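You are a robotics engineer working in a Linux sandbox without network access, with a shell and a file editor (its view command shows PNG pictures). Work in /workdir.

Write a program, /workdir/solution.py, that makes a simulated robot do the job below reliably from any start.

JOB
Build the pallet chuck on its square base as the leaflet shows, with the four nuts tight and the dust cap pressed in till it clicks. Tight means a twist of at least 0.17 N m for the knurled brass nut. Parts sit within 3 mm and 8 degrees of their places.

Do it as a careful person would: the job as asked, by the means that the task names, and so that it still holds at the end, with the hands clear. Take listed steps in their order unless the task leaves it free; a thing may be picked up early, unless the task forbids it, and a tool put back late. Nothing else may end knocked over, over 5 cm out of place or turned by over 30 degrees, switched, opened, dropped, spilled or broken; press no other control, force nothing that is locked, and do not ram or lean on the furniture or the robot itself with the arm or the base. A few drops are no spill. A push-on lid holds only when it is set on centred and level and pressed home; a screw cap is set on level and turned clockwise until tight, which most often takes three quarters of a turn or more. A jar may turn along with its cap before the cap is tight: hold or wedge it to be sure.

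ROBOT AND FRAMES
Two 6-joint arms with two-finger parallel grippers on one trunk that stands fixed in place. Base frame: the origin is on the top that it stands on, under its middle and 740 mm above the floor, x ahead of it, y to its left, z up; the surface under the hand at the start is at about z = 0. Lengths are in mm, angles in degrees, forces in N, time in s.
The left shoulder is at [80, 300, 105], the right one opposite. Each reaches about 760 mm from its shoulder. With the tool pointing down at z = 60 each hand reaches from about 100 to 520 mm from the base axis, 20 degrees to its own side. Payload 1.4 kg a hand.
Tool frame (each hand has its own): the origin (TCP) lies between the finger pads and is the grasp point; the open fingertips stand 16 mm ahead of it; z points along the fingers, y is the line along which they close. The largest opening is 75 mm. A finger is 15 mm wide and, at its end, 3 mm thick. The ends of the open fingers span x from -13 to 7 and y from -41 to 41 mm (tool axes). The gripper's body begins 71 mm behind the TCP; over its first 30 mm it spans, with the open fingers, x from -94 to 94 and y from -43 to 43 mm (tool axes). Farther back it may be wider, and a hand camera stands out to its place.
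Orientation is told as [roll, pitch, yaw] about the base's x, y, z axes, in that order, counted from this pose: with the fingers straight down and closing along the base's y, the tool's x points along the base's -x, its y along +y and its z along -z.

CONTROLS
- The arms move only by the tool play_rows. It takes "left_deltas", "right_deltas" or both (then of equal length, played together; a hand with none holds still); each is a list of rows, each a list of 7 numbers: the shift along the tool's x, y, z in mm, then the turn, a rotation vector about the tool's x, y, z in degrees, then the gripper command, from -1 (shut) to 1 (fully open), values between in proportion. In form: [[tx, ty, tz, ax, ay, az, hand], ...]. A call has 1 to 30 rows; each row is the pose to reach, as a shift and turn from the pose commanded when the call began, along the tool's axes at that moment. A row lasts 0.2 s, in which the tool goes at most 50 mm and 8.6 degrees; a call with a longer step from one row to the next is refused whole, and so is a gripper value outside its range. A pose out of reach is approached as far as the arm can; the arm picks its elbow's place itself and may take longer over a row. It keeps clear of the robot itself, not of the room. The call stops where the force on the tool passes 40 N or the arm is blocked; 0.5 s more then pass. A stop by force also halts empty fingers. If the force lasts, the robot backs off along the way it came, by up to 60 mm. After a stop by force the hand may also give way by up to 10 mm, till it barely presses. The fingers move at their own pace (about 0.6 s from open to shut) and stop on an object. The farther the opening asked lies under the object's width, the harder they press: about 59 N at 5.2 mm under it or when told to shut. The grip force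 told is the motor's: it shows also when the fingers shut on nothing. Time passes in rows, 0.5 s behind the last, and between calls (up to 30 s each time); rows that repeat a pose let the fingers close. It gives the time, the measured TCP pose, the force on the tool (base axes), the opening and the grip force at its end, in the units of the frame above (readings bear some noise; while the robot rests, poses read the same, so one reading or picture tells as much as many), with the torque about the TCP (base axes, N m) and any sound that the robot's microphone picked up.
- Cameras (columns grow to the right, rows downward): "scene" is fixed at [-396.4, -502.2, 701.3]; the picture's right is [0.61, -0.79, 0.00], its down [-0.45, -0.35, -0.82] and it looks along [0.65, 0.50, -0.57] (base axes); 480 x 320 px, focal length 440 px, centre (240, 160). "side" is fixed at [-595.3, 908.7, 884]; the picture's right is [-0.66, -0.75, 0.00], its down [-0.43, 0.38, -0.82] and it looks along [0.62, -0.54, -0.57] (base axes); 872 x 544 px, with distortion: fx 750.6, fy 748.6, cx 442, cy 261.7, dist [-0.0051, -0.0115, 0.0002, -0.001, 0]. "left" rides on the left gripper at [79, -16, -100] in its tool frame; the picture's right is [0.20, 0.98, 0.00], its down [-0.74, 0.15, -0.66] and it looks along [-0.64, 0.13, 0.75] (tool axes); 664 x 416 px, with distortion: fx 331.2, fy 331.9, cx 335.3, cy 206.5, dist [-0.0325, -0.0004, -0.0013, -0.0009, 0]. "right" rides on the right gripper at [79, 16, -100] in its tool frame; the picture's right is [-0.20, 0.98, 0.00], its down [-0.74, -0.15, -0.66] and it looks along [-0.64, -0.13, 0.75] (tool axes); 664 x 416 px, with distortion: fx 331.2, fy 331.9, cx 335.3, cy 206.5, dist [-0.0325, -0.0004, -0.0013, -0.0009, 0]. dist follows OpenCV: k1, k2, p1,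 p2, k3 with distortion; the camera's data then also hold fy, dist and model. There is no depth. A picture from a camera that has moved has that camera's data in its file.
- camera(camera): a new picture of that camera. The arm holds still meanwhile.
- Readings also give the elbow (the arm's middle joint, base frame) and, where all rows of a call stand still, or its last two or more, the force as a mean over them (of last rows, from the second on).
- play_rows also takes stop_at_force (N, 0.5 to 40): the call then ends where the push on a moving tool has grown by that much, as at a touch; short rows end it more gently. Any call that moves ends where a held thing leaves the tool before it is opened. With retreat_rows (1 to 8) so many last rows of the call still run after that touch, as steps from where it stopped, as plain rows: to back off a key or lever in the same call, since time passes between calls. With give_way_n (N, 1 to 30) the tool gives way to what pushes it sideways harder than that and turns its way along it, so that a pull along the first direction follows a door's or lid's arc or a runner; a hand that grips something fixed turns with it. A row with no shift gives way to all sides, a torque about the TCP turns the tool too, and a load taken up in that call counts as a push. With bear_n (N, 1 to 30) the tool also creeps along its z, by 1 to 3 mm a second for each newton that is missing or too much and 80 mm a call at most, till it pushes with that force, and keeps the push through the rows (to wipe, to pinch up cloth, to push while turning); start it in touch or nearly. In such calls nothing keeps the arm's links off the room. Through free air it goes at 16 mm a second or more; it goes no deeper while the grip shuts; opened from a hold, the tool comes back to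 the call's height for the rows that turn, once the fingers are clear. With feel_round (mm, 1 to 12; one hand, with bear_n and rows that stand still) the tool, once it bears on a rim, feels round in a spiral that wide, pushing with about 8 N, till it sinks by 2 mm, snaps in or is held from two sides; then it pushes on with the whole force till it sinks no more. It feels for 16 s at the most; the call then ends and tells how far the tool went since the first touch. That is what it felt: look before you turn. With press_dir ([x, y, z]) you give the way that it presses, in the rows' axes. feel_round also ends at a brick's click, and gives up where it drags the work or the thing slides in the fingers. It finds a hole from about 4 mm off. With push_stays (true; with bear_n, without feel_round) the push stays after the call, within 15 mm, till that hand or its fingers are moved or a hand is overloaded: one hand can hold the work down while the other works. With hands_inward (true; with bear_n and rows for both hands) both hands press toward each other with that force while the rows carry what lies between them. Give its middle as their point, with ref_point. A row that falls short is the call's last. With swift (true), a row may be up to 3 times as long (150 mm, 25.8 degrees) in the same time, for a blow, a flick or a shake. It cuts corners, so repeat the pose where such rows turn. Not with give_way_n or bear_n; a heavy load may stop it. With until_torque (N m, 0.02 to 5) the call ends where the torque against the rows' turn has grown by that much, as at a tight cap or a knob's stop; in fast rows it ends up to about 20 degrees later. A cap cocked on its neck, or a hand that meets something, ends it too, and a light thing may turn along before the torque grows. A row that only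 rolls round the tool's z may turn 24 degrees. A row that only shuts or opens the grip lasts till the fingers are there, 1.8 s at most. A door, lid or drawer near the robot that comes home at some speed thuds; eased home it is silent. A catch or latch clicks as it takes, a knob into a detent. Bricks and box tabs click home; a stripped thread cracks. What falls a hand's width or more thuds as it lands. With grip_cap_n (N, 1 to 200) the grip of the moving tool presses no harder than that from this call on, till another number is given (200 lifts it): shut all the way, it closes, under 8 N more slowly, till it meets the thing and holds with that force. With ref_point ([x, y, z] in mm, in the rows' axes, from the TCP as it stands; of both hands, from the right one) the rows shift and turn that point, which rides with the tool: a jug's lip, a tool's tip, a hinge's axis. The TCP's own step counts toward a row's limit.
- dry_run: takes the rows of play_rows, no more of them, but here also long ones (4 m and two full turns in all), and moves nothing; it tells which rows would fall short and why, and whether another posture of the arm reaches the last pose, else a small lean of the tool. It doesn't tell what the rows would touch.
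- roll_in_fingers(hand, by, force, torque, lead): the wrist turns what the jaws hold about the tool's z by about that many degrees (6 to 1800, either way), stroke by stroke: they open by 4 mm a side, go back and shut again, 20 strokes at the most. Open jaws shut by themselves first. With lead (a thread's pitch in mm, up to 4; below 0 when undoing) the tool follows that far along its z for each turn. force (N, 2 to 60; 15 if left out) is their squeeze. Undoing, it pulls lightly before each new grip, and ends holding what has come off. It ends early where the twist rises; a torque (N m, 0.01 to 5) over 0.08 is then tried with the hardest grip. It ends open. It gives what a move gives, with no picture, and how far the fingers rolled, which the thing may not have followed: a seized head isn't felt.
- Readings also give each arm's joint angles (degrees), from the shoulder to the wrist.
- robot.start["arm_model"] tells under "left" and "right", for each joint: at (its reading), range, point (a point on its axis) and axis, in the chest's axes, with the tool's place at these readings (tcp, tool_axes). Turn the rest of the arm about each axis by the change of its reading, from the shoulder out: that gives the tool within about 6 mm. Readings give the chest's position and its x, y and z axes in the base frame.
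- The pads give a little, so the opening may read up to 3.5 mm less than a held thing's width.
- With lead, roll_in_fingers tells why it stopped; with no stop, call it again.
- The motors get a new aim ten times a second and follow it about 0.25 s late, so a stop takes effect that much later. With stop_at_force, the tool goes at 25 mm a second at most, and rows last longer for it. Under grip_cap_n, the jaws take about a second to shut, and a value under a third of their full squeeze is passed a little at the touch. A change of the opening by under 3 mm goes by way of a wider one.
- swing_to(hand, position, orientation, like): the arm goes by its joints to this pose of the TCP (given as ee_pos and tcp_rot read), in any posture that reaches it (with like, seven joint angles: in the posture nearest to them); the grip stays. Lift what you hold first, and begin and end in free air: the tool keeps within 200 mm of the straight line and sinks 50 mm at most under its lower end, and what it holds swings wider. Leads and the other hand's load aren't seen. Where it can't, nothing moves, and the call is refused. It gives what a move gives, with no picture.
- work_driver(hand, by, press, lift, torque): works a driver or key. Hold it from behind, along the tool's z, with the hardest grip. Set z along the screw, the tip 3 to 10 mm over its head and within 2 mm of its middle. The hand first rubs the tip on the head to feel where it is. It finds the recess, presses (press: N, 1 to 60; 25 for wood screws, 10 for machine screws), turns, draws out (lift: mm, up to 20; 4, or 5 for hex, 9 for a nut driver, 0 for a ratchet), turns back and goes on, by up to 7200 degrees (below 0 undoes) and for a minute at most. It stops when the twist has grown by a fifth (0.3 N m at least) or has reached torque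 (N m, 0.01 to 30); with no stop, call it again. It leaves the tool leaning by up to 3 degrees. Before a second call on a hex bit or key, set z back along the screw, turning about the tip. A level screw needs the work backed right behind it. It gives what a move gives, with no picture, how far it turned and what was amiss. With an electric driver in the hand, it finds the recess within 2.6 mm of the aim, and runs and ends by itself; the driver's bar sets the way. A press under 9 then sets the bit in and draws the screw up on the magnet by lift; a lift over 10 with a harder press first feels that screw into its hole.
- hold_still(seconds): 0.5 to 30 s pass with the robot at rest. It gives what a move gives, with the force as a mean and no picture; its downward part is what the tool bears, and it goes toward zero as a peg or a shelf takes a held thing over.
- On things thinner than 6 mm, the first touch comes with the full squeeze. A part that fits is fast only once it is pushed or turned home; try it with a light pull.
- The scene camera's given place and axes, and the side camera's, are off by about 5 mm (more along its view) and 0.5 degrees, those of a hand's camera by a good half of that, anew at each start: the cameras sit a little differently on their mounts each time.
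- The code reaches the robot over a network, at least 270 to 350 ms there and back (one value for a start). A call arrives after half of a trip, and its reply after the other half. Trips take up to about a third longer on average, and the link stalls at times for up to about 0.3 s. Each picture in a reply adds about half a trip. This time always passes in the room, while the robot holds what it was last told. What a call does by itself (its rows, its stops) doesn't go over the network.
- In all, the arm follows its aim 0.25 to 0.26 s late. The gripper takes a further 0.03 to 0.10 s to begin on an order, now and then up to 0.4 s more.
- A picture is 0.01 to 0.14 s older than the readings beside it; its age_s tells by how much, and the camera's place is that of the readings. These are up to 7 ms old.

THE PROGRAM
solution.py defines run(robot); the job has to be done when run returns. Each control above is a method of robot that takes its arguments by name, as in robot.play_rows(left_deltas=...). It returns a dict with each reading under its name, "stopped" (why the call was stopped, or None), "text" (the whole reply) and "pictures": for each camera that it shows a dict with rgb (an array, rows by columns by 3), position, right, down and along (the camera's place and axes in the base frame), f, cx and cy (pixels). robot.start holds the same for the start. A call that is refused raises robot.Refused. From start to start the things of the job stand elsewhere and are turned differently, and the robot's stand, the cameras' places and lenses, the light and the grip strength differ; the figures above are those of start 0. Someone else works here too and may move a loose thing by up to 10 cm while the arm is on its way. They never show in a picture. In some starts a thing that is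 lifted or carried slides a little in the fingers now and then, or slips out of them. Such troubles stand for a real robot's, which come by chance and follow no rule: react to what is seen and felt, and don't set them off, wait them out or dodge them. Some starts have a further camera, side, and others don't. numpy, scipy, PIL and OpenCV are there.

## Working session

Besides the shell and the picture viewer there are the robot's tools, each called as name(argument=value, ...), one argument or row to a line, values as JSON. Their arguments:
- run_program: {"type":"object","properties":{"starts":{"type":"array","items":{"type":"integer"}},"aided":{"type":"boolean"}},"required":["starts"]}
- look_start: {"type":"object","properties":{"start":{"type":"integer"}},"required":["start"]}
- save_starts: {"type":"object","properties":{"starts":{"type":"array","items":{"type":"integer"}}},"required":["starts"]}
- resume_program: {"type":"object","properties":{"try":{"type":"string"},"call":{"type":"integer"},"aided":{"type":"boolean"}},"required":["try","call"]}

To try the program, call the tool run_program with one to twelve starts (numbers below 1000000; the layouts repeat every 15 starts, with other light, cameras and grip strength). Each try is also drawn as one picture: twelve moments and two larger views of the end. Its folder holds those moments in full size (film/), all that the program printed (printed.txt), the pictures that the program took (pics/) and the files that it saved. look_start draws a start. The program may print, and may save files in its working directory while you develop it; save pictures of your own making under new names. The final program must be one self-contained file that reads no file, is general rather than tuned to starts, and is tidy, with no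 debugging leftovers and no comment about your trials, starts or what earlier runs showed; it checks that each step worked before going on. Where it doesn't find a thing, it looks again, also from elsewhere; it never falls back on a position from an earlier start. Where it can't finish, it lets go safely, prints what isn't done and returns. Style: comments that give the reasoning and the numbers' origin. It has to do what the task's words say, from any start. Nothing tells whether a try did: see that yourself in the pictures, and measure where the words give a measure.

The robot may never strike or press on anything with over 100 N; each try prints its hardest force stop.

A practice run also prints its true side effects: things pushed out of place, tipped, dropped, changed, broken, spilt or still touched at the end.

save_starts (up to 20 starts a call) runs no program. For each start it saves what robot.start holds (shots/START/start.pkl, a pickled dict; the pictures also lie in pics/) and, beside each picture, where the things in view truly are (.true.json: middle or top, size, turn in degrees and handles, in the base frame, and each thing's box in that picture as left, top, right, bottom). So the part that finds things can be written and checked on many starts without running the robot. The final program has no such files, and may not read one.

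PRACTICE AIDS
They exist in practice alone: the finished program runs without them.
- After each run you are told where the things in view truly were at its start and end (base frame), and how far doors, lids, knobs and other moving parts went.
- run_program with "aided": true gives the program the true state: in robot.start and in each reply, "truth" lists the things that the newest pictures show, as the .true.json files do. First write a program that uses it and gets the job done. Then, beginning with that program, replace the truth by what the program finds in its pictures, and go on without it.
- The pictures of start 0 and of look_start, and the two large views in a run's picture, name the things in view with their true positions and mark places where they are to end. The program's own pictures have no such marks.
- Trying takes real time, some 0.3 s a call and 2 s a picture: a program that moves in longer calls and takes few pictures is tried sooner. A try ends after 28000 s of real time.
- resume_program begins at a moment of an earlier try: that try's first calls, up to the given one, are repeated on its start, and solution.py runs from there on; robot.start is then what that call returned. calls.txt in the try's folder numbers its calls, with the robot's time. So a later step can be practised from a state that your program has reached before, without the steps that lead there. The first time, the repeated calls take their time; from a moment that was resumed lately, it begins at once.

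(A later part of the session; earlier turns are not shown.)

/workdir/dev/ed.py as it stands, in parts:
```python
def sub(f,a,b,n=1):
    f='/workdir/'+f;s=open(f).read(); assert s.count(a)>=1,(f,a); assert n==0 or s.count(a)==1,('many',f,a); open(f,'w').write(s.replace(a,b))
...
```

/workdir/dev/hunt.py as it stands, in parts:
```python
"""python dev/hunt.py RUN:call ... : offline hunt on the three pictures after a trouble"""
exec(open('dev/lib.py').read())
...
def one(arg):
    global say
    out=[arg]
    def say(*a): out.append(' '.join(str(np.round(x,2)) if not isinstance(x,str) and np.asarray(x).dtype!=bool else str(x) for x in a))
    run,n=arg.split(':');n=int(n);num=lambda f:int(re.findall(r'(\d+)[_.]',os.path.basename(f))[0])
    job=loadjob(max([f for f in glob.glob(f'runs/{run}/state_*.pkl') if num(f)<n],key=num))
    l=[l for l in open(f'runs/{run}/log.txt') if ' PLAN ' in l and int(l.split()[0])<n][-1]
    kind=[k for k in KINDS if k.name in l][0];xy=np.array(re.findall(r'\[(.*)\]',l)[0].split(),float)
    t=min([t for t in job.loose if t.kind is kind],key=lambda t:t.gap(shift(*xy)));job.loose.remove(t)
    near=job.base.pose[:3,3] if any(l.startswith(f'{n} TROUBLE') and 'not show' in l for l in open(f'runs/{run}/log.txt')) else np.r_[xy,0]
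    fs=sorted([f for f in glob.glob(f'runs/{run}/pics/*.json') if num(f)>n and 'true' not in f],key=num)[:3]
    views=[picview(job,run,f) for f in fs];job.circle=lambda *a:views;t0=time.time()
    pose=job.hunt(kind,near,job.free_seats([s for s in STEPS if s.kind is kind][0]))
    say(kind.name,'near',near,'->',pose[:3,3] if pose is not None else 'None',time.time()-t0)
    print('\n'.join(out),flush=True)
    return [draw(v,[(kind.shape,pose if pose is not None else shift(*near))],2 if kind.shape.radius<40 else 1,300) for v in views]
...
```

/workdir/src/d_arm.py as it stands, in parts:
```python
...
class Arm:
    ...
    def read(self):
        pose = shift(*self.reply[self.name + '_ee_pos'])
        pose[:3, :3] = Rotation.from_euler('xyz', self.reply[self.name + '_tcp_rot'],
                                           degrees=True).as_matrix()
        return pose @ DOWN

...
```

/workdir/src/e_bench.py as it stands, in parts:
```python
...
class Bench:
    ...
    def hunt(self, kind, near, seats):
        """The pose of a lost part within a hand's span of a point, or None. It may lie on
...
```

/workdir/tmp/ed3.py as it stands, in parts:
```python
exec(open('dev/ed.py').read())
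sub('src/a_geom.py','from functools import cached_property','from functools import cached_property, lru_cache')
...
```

```bash
cd /workdir && export OMP_NUM_THREADS=1 OPENBLAS_NUM_THREADS=1 && python - <<'E'
exec(open('dev/ed.py').read())
sub('dev/hunt.py',"""    fs=sorted([f for f in glob.glob(f'runs/{run}/pics/*.json') if num(f)>n and 'true' not in f],key=num)[:3]""",
"""    calls=[int(l.split()[0]) for l in open(f'runs/{run}/texts.txt') if l.split()[1]=='camera']
    fs=sorted([f for f in glob.glob(f'runs/{run}/pics/*.json') if num(f)>0 and 'true' not in f],key=num);assert len(fs)==len(calls),(len(fs),len(calls))
    fs=[f for f,c in zip(fs,calls) if c>n][:3]""")
E
cat dev/ed.py; grep -h TROUBLE runs/017_start*/log.txt | cut -c1-100 | head -0; for s in 35 36 37 38 39 40 41 42 43 44; do echo $s; grep TROUBLE runs/017_start$s/log.txt | cut -c1-70; done; time python dev/hunt.py 017_start37:305 017_start38:283 017_start38:863 017_start38:931 017_start39:350 017_start40:774 017_start42:404 017_start42:450 017_start42:631 017_start42:934 017_start43:276
```

```text
def sub(f,a,b,n=1):
    f='/workdir/'+f;s=open(f).read(); assert s.count(a)>=1,(f,a); assert n==0 or s.count(a)==1,('many',f,a); open(f,'w').write(s.replace(a,b))
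def cut(f,a,b,new):
    f='/workdir/'+f;s=open(f).read();i=s.index(a);j=s.index(b,i+1) if b else len(s);open(f,'w').write(s[:i]+new+s[j:])
35
908 TROUBLE the key block does not go in [ 59. 47.9 -47.4 -27. 17.2 24
1004 TROUBLE the dust cap does not click [-31.8 13.5 -0.9 -16.1 0. 0.6
1031 TROUBLE the dust cap does not click [-38.9 10.6 2.9 -16.4 1.5 -53
1058 TROUBLE the dust cap does not click [-25.7 9.4 4.6 -16.8 -0.5 54.
1086 TROUBLE the dust cap does not click [-41.8 4.3 10.7 -17.6 2.4 -96
1114 TROUBLE the dust cap does not click [-23.5 2.9 12.9 -18.2 -2.6 96
1141 TROUBLE the dust cap does not click [-32.2 -1.4 16.3 -33.8 -2.2 -
1168 TROUBLE the dust cap does not click [-33.6 -0.7 15.5 -31.4 10. 29
1199 TROUBLE the dust cap does not click [ 58.8 32.7 -27.6 -36. 3.5 -1
1230 TROUBLE the dust cap does not click [ 62.2 38.2 -37.3 -25.3 -16.3
36
62 TROUBLE the left arm stopped: stopped in row 7 (left hand): the hel
293 TROUBLE the spring does not go in [-47.4 5.5 21.7 -36.9 12.1 38.1]
509 TROUBLE the right arm stopped: out of reach [-28.9 -6. 38.3 -4.1 7
512 TROUBLE the right arm stopped: out of reach [-28.9 -6.1 38.4 -4.1 
515 TROUBLE the right arm stopped: out of reach [-28.9 -6.1 38.4 -4.1 
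518 TROUBLE the right arm stopped: out of reach [-28.9 -6.1 38.4 -4.1 
521 TROUBLE the right arm stopped: out of reach [-28.9 -6.1 38.4 -4.1 
524 TROUBLE the right arm stopped: out of reach [-28.9 -6.1 38.4 -4.1 
531 TROUBLE the right arm stopped: out of reach [-10.5 8.5 43.8 -16.5 
535 TROUBLE the right arm stopped: out of reach [-29.4 -27.3 38.2 -4.3
538 TROUBLE the right arm stopped: out of reach [-8.1 -2.5 40.2 -9.2 -
37
215 TROUBLE the spring does not go in [ 13.5 15. 10.9 -42.8 0.5 1.4]
305 TROUBLE the barrel is not where it was [ 29.9 45.6 -35.9 -11.8 0.5
925 TROUBLE the dust cap does not click [ 10.3 21. -12.4 -16.7 0.2 4.5
953 TROUBLE the dust cap does not click [ 4.2 17.7 -6.7 -18. 1.1 -49.8
980 TROUBLE the dust cap does not click [ 16. 17.2 -6.1 -17.5 -0.3 59.
1009 TROUBLE the dust cap does not click [ 1.9 11. 2.3 -19.7 2.6 -94. 
1036 TROUBLE the dust cap does not click [ 18. 9.6 4.4 -20.2 -2.2 103.
1064 TROUBLE the dust cap does not click [ 10.1 5.1 8.6 -37.5 -3.3 -9.
1091 TROUBLE the dust cap does not click [ 8.4 6.4 6.7 -33.9 10.4 34.4
1118 TROUBLE the dust cap does not click [ 11. 7.6 5. -29.6 -13.8 -52.
1145 TROUBLE the dust cap does not click [ 1. 8.6 5.8 -20.5 4.2 -107.7
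38
283 TROUBLE the barrel is not where it was [-21.2 23.6 -1.5 -24.9 0.5 
443 TROUBLE the cover does not go in [ 49.6 41.8 -41.4 -20.3 -1. -4.4]
752 TROUBLE the left arm stopped: stopped in row 8 (left hand): the he
863 TROUBLE the key block is not where it was [ 19.4 -19.1 46.8 -35.4 
931 TROUBLE the key block is not where it was [ 12. -20.2 47.5 -34.2 2
1017 TROUBLE the dust cap does not click [-37.8 20.9 -12. -25.1 1.1 6.
1044 TROUBLE the dust cap does not click [-30.9 22.6 -13.7 -16.2 -1.9 
1071 TROUBLE the dust cap does not click [-44.8 22.6 -13.2 -16.5 1.8 -
1098 TROUBLE the dust cap does not click [-39.2 21.8 -13.6 -22.6 -5.5 
1127 TROUBLE the dust cap does not click [ 49.8 38.1 -37.9 -23.3 -0.7 
1155 TROUBLE the dust cap does not click [ -45.2 17.8 -6.3 -18.3 2.7 -
1184 TROUBLE the dust cap does not click [-30.8 18.7 -7.4 -18.1 -2.1 1
1211 TROUBLE the dust cap does not click [-38.9 17. -6.3 -30.2 10.3 35
1240 TROUBLE the dust cap does not click [ 49.3 38. -37.2 -23.1 8.3 23
39
350 TROUBLE the right arm stopped: stopped in row 7 (right hand): the 
480 TROUBLE the cover is not where it was [ -1.9 22.4 3.2 -23.8 1.1 -2
601 TROUBLE a cover is nowhere to be seen [ -3.7 16.7 -14.4 -3.3 0.5 9
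40
774 TROUBLE the key block does not show in its place [-26.6 5.6 12.1 -
875 TROUBLE the dust cap does not click [-25. 20.4 -11.2 -16.8 -0.5 5.
903 TROUBLE the dust cap does not click [-31. 17.3 -6.9 -17.7 -0.5 -49
931 TROUBLE the dust cap does not click [-18.9 15.8 -4.2 -18.7 -1.4 60
958 TROUBLE the dust cap does not click [-33.3 11.9 0.9 -19.1 1.3 -92.
986 TROUBLE the dust cap does not click [-17.6 10.5 3.2 -19.1 -3.1 103
1013 TROUBLE the dust cap does not click [-25.4 5.9 7.2 -36.2 -2.8 -9.
1040 TROUBLE the dust cap does not click [-26.7 7.1 6.2 -33.3 9.8 35. 
1067 TROUBLE the dust cap does not click [-24.4 8.3 4.5 -29.7 -14.2 -5
1094 TROUBLE the dust cap does not click [ -34.1 9.6 4.3 -20. 2.7 -107
41
275 TROUBLE the spring does not go in [ 21.3 9.1 17.5 -45.6 5.7 21.1]
495 TROUBLE the right arm stopped: out of reach [-92.5 -13.3 48.3 -31.
496 TROUBLE the right arm stopped: out of reach [-92.3 -14.2 47. -28.6
497 TROUBLE the right arm stopped: out of reach [-92.3 -14.2 47. -28.6
498 TROUBLE the right arm stopped: out of reach [-92.3 -14.2 47. -28.6
499 TROUBLE the right arm stopped: out of reach [-92.2 -14.2 46.8 -28.
500 TROUBLE the right arm stopped: out of reach [-92.2 -14.2 46.8 -28.
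501 TROUBLE the right arm stopped: out of reach [-92.2 -14.2 46.8 -28.
502 TROUBLE the right arm stopped: out of reach [-92.2 -14.2 46.8 -28.
503 TROUBLE the right arm stopped: out of reach [-92.2 -14.2 46.8 -28.
505 TROUBLE the right arm stopped: out of reach [-92.2 -14.2 46.8 -28.
506 TROUBLE the right arm stopped: out of reach [-92.2 -14.2 46.8 -28.
507 TROUBLE the right arm stopped: out of reach [-92.2 -14.2 46.8 -28.
508 TROUBLE the right arm stopped: out of reach [-92.2 -14.2 46.8 -28.
509 TROUBLE the right arm stopped: out of reach [-92.3 -14.2 46.8 -28.
510 TROUBLE the right arm stopped: out of reach [-92.3 -14.2 46.8 -28.
511 TROUBLE the right arm stopped: out of reach [-92.3 -14.2 46.8 -28.
512 TROUBLE the right arm stopped: out of reach [-92.3 -14.2 46.8 -28.
513 TROUBLE the right arm stopped: out of reach [-92.3 -14.2 46.8 -28.
42
193 TROUBLE the spring does not go in [-54.1 3.9 24.2 -26.5 -0.4 -3.2]
198 TROUBLE the left arm stopped: stopped in row 4 (left hand): the fo
305 TROUBLE the spring does not go in [-44.2 6.4 22.5 -26.8 -0.3 2.1]
346 TROUBLE the left arm has no clear way [-52. 3. 23.4 -23.1 0.4 -50.
404 TROUBLE the barrel is not where it was [ -0. 16. 9.8 -23. 0.6 4.1]
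450 TROUBLE the left arm stopped: stopped in row 10 (left hand): the h
631 TROUBLE the nut is not where it was [ 15.6 40.4 -38.1 -26. 1.9 -2.
934 TROUBLE the right arm stopped: stopped in row 10 (right hand): the
1004 TROUBLE the fingers missed the key block [ -3.2 -12.6 46.5 -36.8 
1022 TROUBLE the fingers missed the key block [ 6.9 -9.8 44.6 -32.9 -1
1115 TROUBLE the key block is not where it was [ 56.3 54.3 -43.8 -37.1
1235 TROUBLE a key block is nowhere to be seen [ -3.2 15.9 -14.7 -3.6 
43
276 TROUBLE the left arm stopped: stopped in row 9 (left hand): the he
917 TROUBLE the dust cap does not click [-46.5 25.4 -19.1 -20.2 1.5 6.
945 TROUBLE the dust cap does not click [ 48.2 27.5 -21.7 -20.9 2.7 2.
975 TROUBLE the dust cap does not click [-48.9 23.8 -17.3 -17.6 -5.9 -
1003 TROUBLE the dust cap does not click [-44.8 23.6 -16.2 -19. 7. 48.
1032 TROUBLE the dust cap does not click [ 46.8 27.3 -20.9 -18.8 -3.1 
1061 TROUBLE the dust cap does not click [ -53.6 19.5 -8.1 -16.5 2.7 -
1090 TROUBLE the dust cap does not click [-39.7 20.1 -8.9 -16.2 -1.6 1
1119 TROUBLE the dust cap does not click [ 49.7 27.7 -21.1 -18.8 8.8 4
1147 TROUBLE the dust cap does not click [ 42.2 21.5 -10.6 -16.9 4.6 -
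44
464 TROUBLE the cover does not go in [ 38.3 25.8 -15.2 -16.3 -1. 2.1]
1123 TROUBLE the key block does not go in [ 17.1 21.6 8.2 -36.2 37.4 -
1209 TROUBLE the dust cap does not click [ 38.6 23.8 -16.2 -16.7 -0.8 
017_start38:283
  spot [257.6 262.7  46. ] 0.12 [260.42 248.83  38.21] 21.65 [ True] [0.]
  spot [350.6  73.7   6. ] 0.23 [355.96  67.96  10.67] 26.08 [ True] [109.47]
  spot [434.6  76.7  14. ] 0.14 [422.72  88.99  -5.38] 19.76 [ True] [105.28]
  spot [473.6 262.7  22. ] 0.88 [460.55 260.54  16.58] 0.66 [ True] [67.56]
  spot [410.6 373.7   6. ] 0.21 [409.19 363.95  -7.15] 17.74 [ True] [140.23]
  spot [257.6 205.7  46. ] 0.21 [261.65 215.64  32.77] 22.36 [ True] [0.]
  spot [482.6  73.7  46. ] 0.1 [468.02  78.27  41.25] 15.48 [ True] [59.98]
  spot [410.6  73.7  78. ] 0.1 [413.98  73.91  68.31] 21.49 [ True] [114.02]
barrel near [407.6 223.7   0. ] -> [460.68 260.68  -0.42] 7.5
017_start37:305
  spot [ 530.4 -117.9   54. ] 0.24 [ 545.91 -117.65   48.4 ] 22.59 [ True] [0.]
  spot [ 329.4 -165.9   78. ] 0.07 [ 316.51 -174.2    90.89] 14.16 [ True] [39.86]
  spot [ 563.4 -132.9    6. ] 0.23 [ 561.88 -119.8    16.78] 12.29 [ True] [0.]
  spot [ 398.4 -105.9   22. ] 0.91 [ 393.47 -104.43   17.16] 0.12 [ True] [93.47]
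  spot [311.4 -75.9  86. ] 0.13 [302.19 -68.35  81.83] 11.21 [ True] [2.19]
  spot [266.4 -93.9  54. ] 0.17 [267.52 -93.96  35.54] 20.09 [ True] [0.]
  spot [ 341.4 -156.9   22. ] 0.17 [ 333.91 -166.42   33.02] 18.14 [ True] [44.33]
  spot [ 266.4 -165.9   54. ] 0.06 [ 259.63 -147.27   58.32] 18.41 [ True] [9.27]
barrel near [416.4 -39.9   0. ] -> [ 393.45 -104.46    0.16] 8.09
017_start38:863
  spot [ 108.5 -272.9   94. ] 0.19 [ 100.14 -268.79   86.6 ] 0.72 [ True] [161.03]
  spot [  93.5 -245.9   22. ] 0.28 [  91.97 -233.36   27.51] 88.97 [ True] [151.97]
  spot [ 243.5 -233.9   22. ] 0.53 [ 243.22 -232.29   13.23] 1.6 [ True] [117.06]
  spot [  93.5 -326.9   54. ] 0.13 [ 100.29 -321.04   47.1 ] 89.63 [ True] [163.67]
  spot [ 348.5 -308.9   30. ] 0.58 [ 366.39 -311.49   21.39] 89.86 [ True] [0.]
  spot [ 108.5 -296.9   86. ] 0.15 [ 115.18 -287.9    91.67] 89.83 [ True] [178.83]
  spot [  96.5 -260.9   38. ] 0.27 [  96.05 -252.66   30.  ] 89.99 [ True] [156.06]
  spot [ 360.5 -323.9   14. ] 0.69 [ 371.85 -316.15    5.27] 89.39 [ True] [0.]
key block near [ 243.5 -230.9    0. ] -> [ 371.99 -329.45    5.13] 5.64
017_start38:931
  spot [  94.1 -245.9   14. ] 0.27 [  93.77 -235.94   24.66] 89.64 [ True] [153.77]
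  spot [ 112.1 -281.9   94. ] 0.18 [ 111.37 -276.54   87.27] 94.61 [ True] [173.13]
  spot [ 244.1 -233.9   22. ] 0.52 [ 243.12 -232.42   13.42] 2.28 [ True] [117.15]
  spot [  94.1 -320.9   54. ] 0.19 [ 101.12 -316.3    44.36] 89.85 [ True] [165.49]
  spot [  94.1 -257.9   38. ] 0.28 [  96.69 -247.07   31.68] 89.81 [ True] [156.69]
  spot [ 358.1 -311.9   22. ] 0.69 [ 370.58 -316.33    6.6 ] 89.47 [ True] [0.]
  spot [  94.1 -344.9   46. ] 0.15 [  92.51 -338.2    39.68] 90.26 [ True] [153.35]
  spot [ 370.1 -326.9    6. ] 0.69 [ 370.61 -316.32    6.58] 89.47 [ True] [0.]
key block near [ 244.1 -230.9    0. ] -> [ 370.63 -329.63    6.48] 5.85
017_start40:774
  spot [380.57 195.66  77.22] 0.49 [385.02 196.68  70.38] 86.28 [ True] [108.47]
  spot [422.59 147.87  77.12] 0.63 [424.11 145.78  76.98] 2.2 [ True] [103.89]
  spot [524.43 207.68  14.  ] 0.34 [521.27 209.81  26.34] 91.07 [ True] [6.73]
  spot [389.43  75.68  62.  ] 0.3 [393.95  82.5   66.19] 82.78 [ True] [134.05]
  spot [374.43 102.68  94.  ] 0.49 [374.14 103.81  81.67] 83.58 [False] [153.86]
  spot [416.43 210.68  30.  ] 0.5 [412.17 206.15  28.46] 89.47 [ True] [115.83]
  spot [389.43 213.68  38.  ] 0.39 [377.69 207.4   26.56] 90.94 [ True] [96.15]
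  spot [521.43 231.68  14.  ] 0.12 [525.57 224.84  22.41] 90.31 [ True] [2.43]
  spot [302.43 186.68  86.  ] 0.35 [308.73 189.07  90.17] 93.2 [ True] [75.5]
  spot [368.43 213.68  30.  ] 0.03 [361.57 203.07  37.43] 0.14 [ True] [86.65]
key block near [377.43 150.68  -0.33] -> [424.39 145.35  63.69] 7.49
017_start42:404
  spot [284.8 264.3  22. ] 0.91 [283.1  262.52  16.88] 0.43 [ True] [85.1]
  spot [350.8 408.3   6. ] 0.15 [363.93 397.88  -8.31] 29.34 [ True] [110.92]
  spot [227.8 210.3  30. ] 0.14 [233.16 195.99  24.65] 16.57 [ True] [37.94]
  spot [407.8 108.3  70. ] 0.14 [400.55  95.59  76.78] 21.73 [ True] [25.45]
  spot [278.8 183.3  30. ] 0.11 [269.03 167.54  14.99] 13.96 [ True] [82.77]
  spot [410.8 111.3   6. ] 0.1 [428.63 122.46  14.14] 19.75 [ True] [0.]
  spot [215.8 192.3  94. ] 0.24 [215.73 183.55  83.57] 13.26 [ True] [31.9]
  spot [359.8 144.3  62. ] 0.09 [344.62 157.74  54.55] 15.0 [ True] [81.38]
barrel near [347.8 258.3   0. ] -> [283.07 262.64  -0.12] 8.59
017_start42:450
  spot [345.4 388.6   6. ] 0.58 [344.18 392.29  10.08] 1.15 [ True] [118.95]
  spot [192.4 280.6  70. ] 0.18 [188.59 267.07  70.16] 15.6 [ True] [0.]
  spot [408.4 268.6  46. ] 0.18 [424.36 256.88  53.01] 14.83 [ True] [1.64]
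  spot [216.4 430.6   6. ] 0.24 [216.03 435.36  -6.13] 9.33 [ True] [106.89]
  spot [204.4 280.6  30. ] 0.14 [188.04 283.71  39.2 ] 17.97 [ True] [0.]
  spot [447.4 307.6   6. ] 0.09 [438.88 296.54  20.56] 15.16 [ True] [0.]
  spot [213.4 475.6   6. ] 0.18 [216.44 483.77   8.25] 16.56 [ True] [72.34]
  spot [420.4 238.6  14. ] 0.21 [436.67 249.75  23.13] 13.63 [ True] [0.]
piston near [342.4 388.6   0. ] -> [344.12 392.53  -2.27] 7.29
017_start42:631
  spot [ 510.6 -175.2    6. ] 0.74 [ 508.97 -174.25    6.66] 1.79 [ True] [66.25]
  spot [ 501.6 -169.2   22. ] 0.48 [ 505.97 -173.83   10.42] 4.8 [ True] [65.83]
  spot [ 633.6 -148.2   54. ] 0.42 [ 627.91 -139.86   44.49] 91.94 [ True] [8.09]
  spot [ 510.6 -187.2   22. ] 0.39 [ 509.21 -178.06   13.38] 0.59 [ True] [70.06]
  spot [ 657.6 -160.2   30. ] 0.36 [ 657.   -151.07   24.27] 92.64 [ True] [0.]
  spot [633.6 -25.2  94. ] 0.3 [635.31 -31.03  98.18] 1.17 [ True] [0.]
  spot [ 642.6 -163.2   46. ] 0.35 [ 630.56 -172.66   55.36] 90.34 [ True] [5.44]
  spot [ 492.6 -184.2   14. ] 0.29 [ 502.02 -175.37   16.17] 3.57 [ True] [67.37]
nut near [ 507.6 -175.2    0. ] -> [ 509.18 -174.31   -0.34] 3.81
017_start42:934
  spot [  88.5 -263.4    6. ] 0.13 [  91.18 -261.25   -0.57] 89.94 [ True] [166.82]
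  spot [ 211.5 -269.4   30. ] 0.37 [ 206.55 -273.92   20.38] 86.03 [False] [51.68]
  spot [ 268.5 -299.4   14. ] 0.76 [ 267.64 -291.86    7.29] 90.72 [ True] [15.86]
  spot [ 388.5 -311.4   30. ] 0.54 [ 394.24 -310.55   15.19] 1.31 [False] [67.77]
  spot [ 265.5 -284.4   30. ] 0.47 [ 266.93 -291.09   19.36] 96.46 [ True] [15.09]
  spot [ 121.5 -293.4   94. ] 0.17 [ 117.05 -285.9    99.35] 90.01 [ True] [141.88]
  spot [  88.5 -269.4   38. ] 0.09 [  96.71 -274.33   30.08] 89.99 [ True] [161.37]
  spot [ 334.5 -266.4   14. ] 0.42 [ 332.87 -260.04    3.08] 91.91 [ True] [0.]
key block near [ 238.5 -353.4    0. ] -> [ 266.16 -305.08    7.46] 6.25
017_start43:276
  spot [260.1 445.8   6. ] 0.76 [260.95 444.94  11.82] 0.82 [ True] [95.06]
  spot [236.1 289.8   6. ] 0.22 [232.97 284.54  18.25] 21.73 [ True] [56.54]
  spot [380.1 589.8  30. ] 0.23 [368.7  606.51  25.15] 21.94 [ True] [0.]
  spot [233.1 331.8   6. ] 0.2 [238.94 329.54  -4.84] 10.46 [ True] [101.54]
  spot [347.1 514.8  30. ] 0.27 [348.18 523.44  24.54] 4.25 [ True] [0.]
  spot [104.1 322.8  86. ] 0.12 [115.56 336.28  88.74] 30.4 [ True] [156.11]
  spot [275.1 304.8  14. ] 0.11 [284.78 286.7   22.46] 26.44 [ True] [58.7]
  spot [344.1 523.8  86. ] 0.21 [356.76 537.67  84.02] 12.57 [ True] [0.]
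piston near [254.1 439.8   0. ] -> [261.01 445.1   -0.53] 7.35
017_start39:350
  spot [ 474.1 -281.2    6. ] 0.15 [ 473.01 -273.94   13.08] 15.32 [ True] [42.99]
  spot [ 375.1 -278.2   22. ] 0.85 [ 380.8  -281.99   22.93] 9.81 [ True] [135.2]
  spot [ 438.1 -233.2   86. ] 0.1 [ 426.03 -223.4    70.48] 8.96 [ True] [89.97]
  spot [ 276.1 -320.2    6. ] 0.07 [ 288.71 -306.09    6.77] 11.75 [ True] [149.95]
  spot [ 276.1 -242.2   70. ] 0.08 [ 271.67 -253.28   84.34] 18.63 [ True] [204.77]
  spot [ 369.1 -167.2    6. ] 0.19 [ 378.9  -152.37   25.22] 7.7 [ True] [137.1]
  spot [ 363.1 -377.2   14. ] 0.15 [ 377.86 -372.5    14.05] 5.67 [ True] [65.5]
  spot [ 564.1 -221.2   46. ] 0.13 [ 560.91 -224.16   34.57] 18.64 [ True] [0.]
cover near [ 426.1 -317.2    0. ] -> [ 380.77 -279.87   10.71] 48.23
real	1m2.961s
user	1m58.220s
sys	0m0.860s
```

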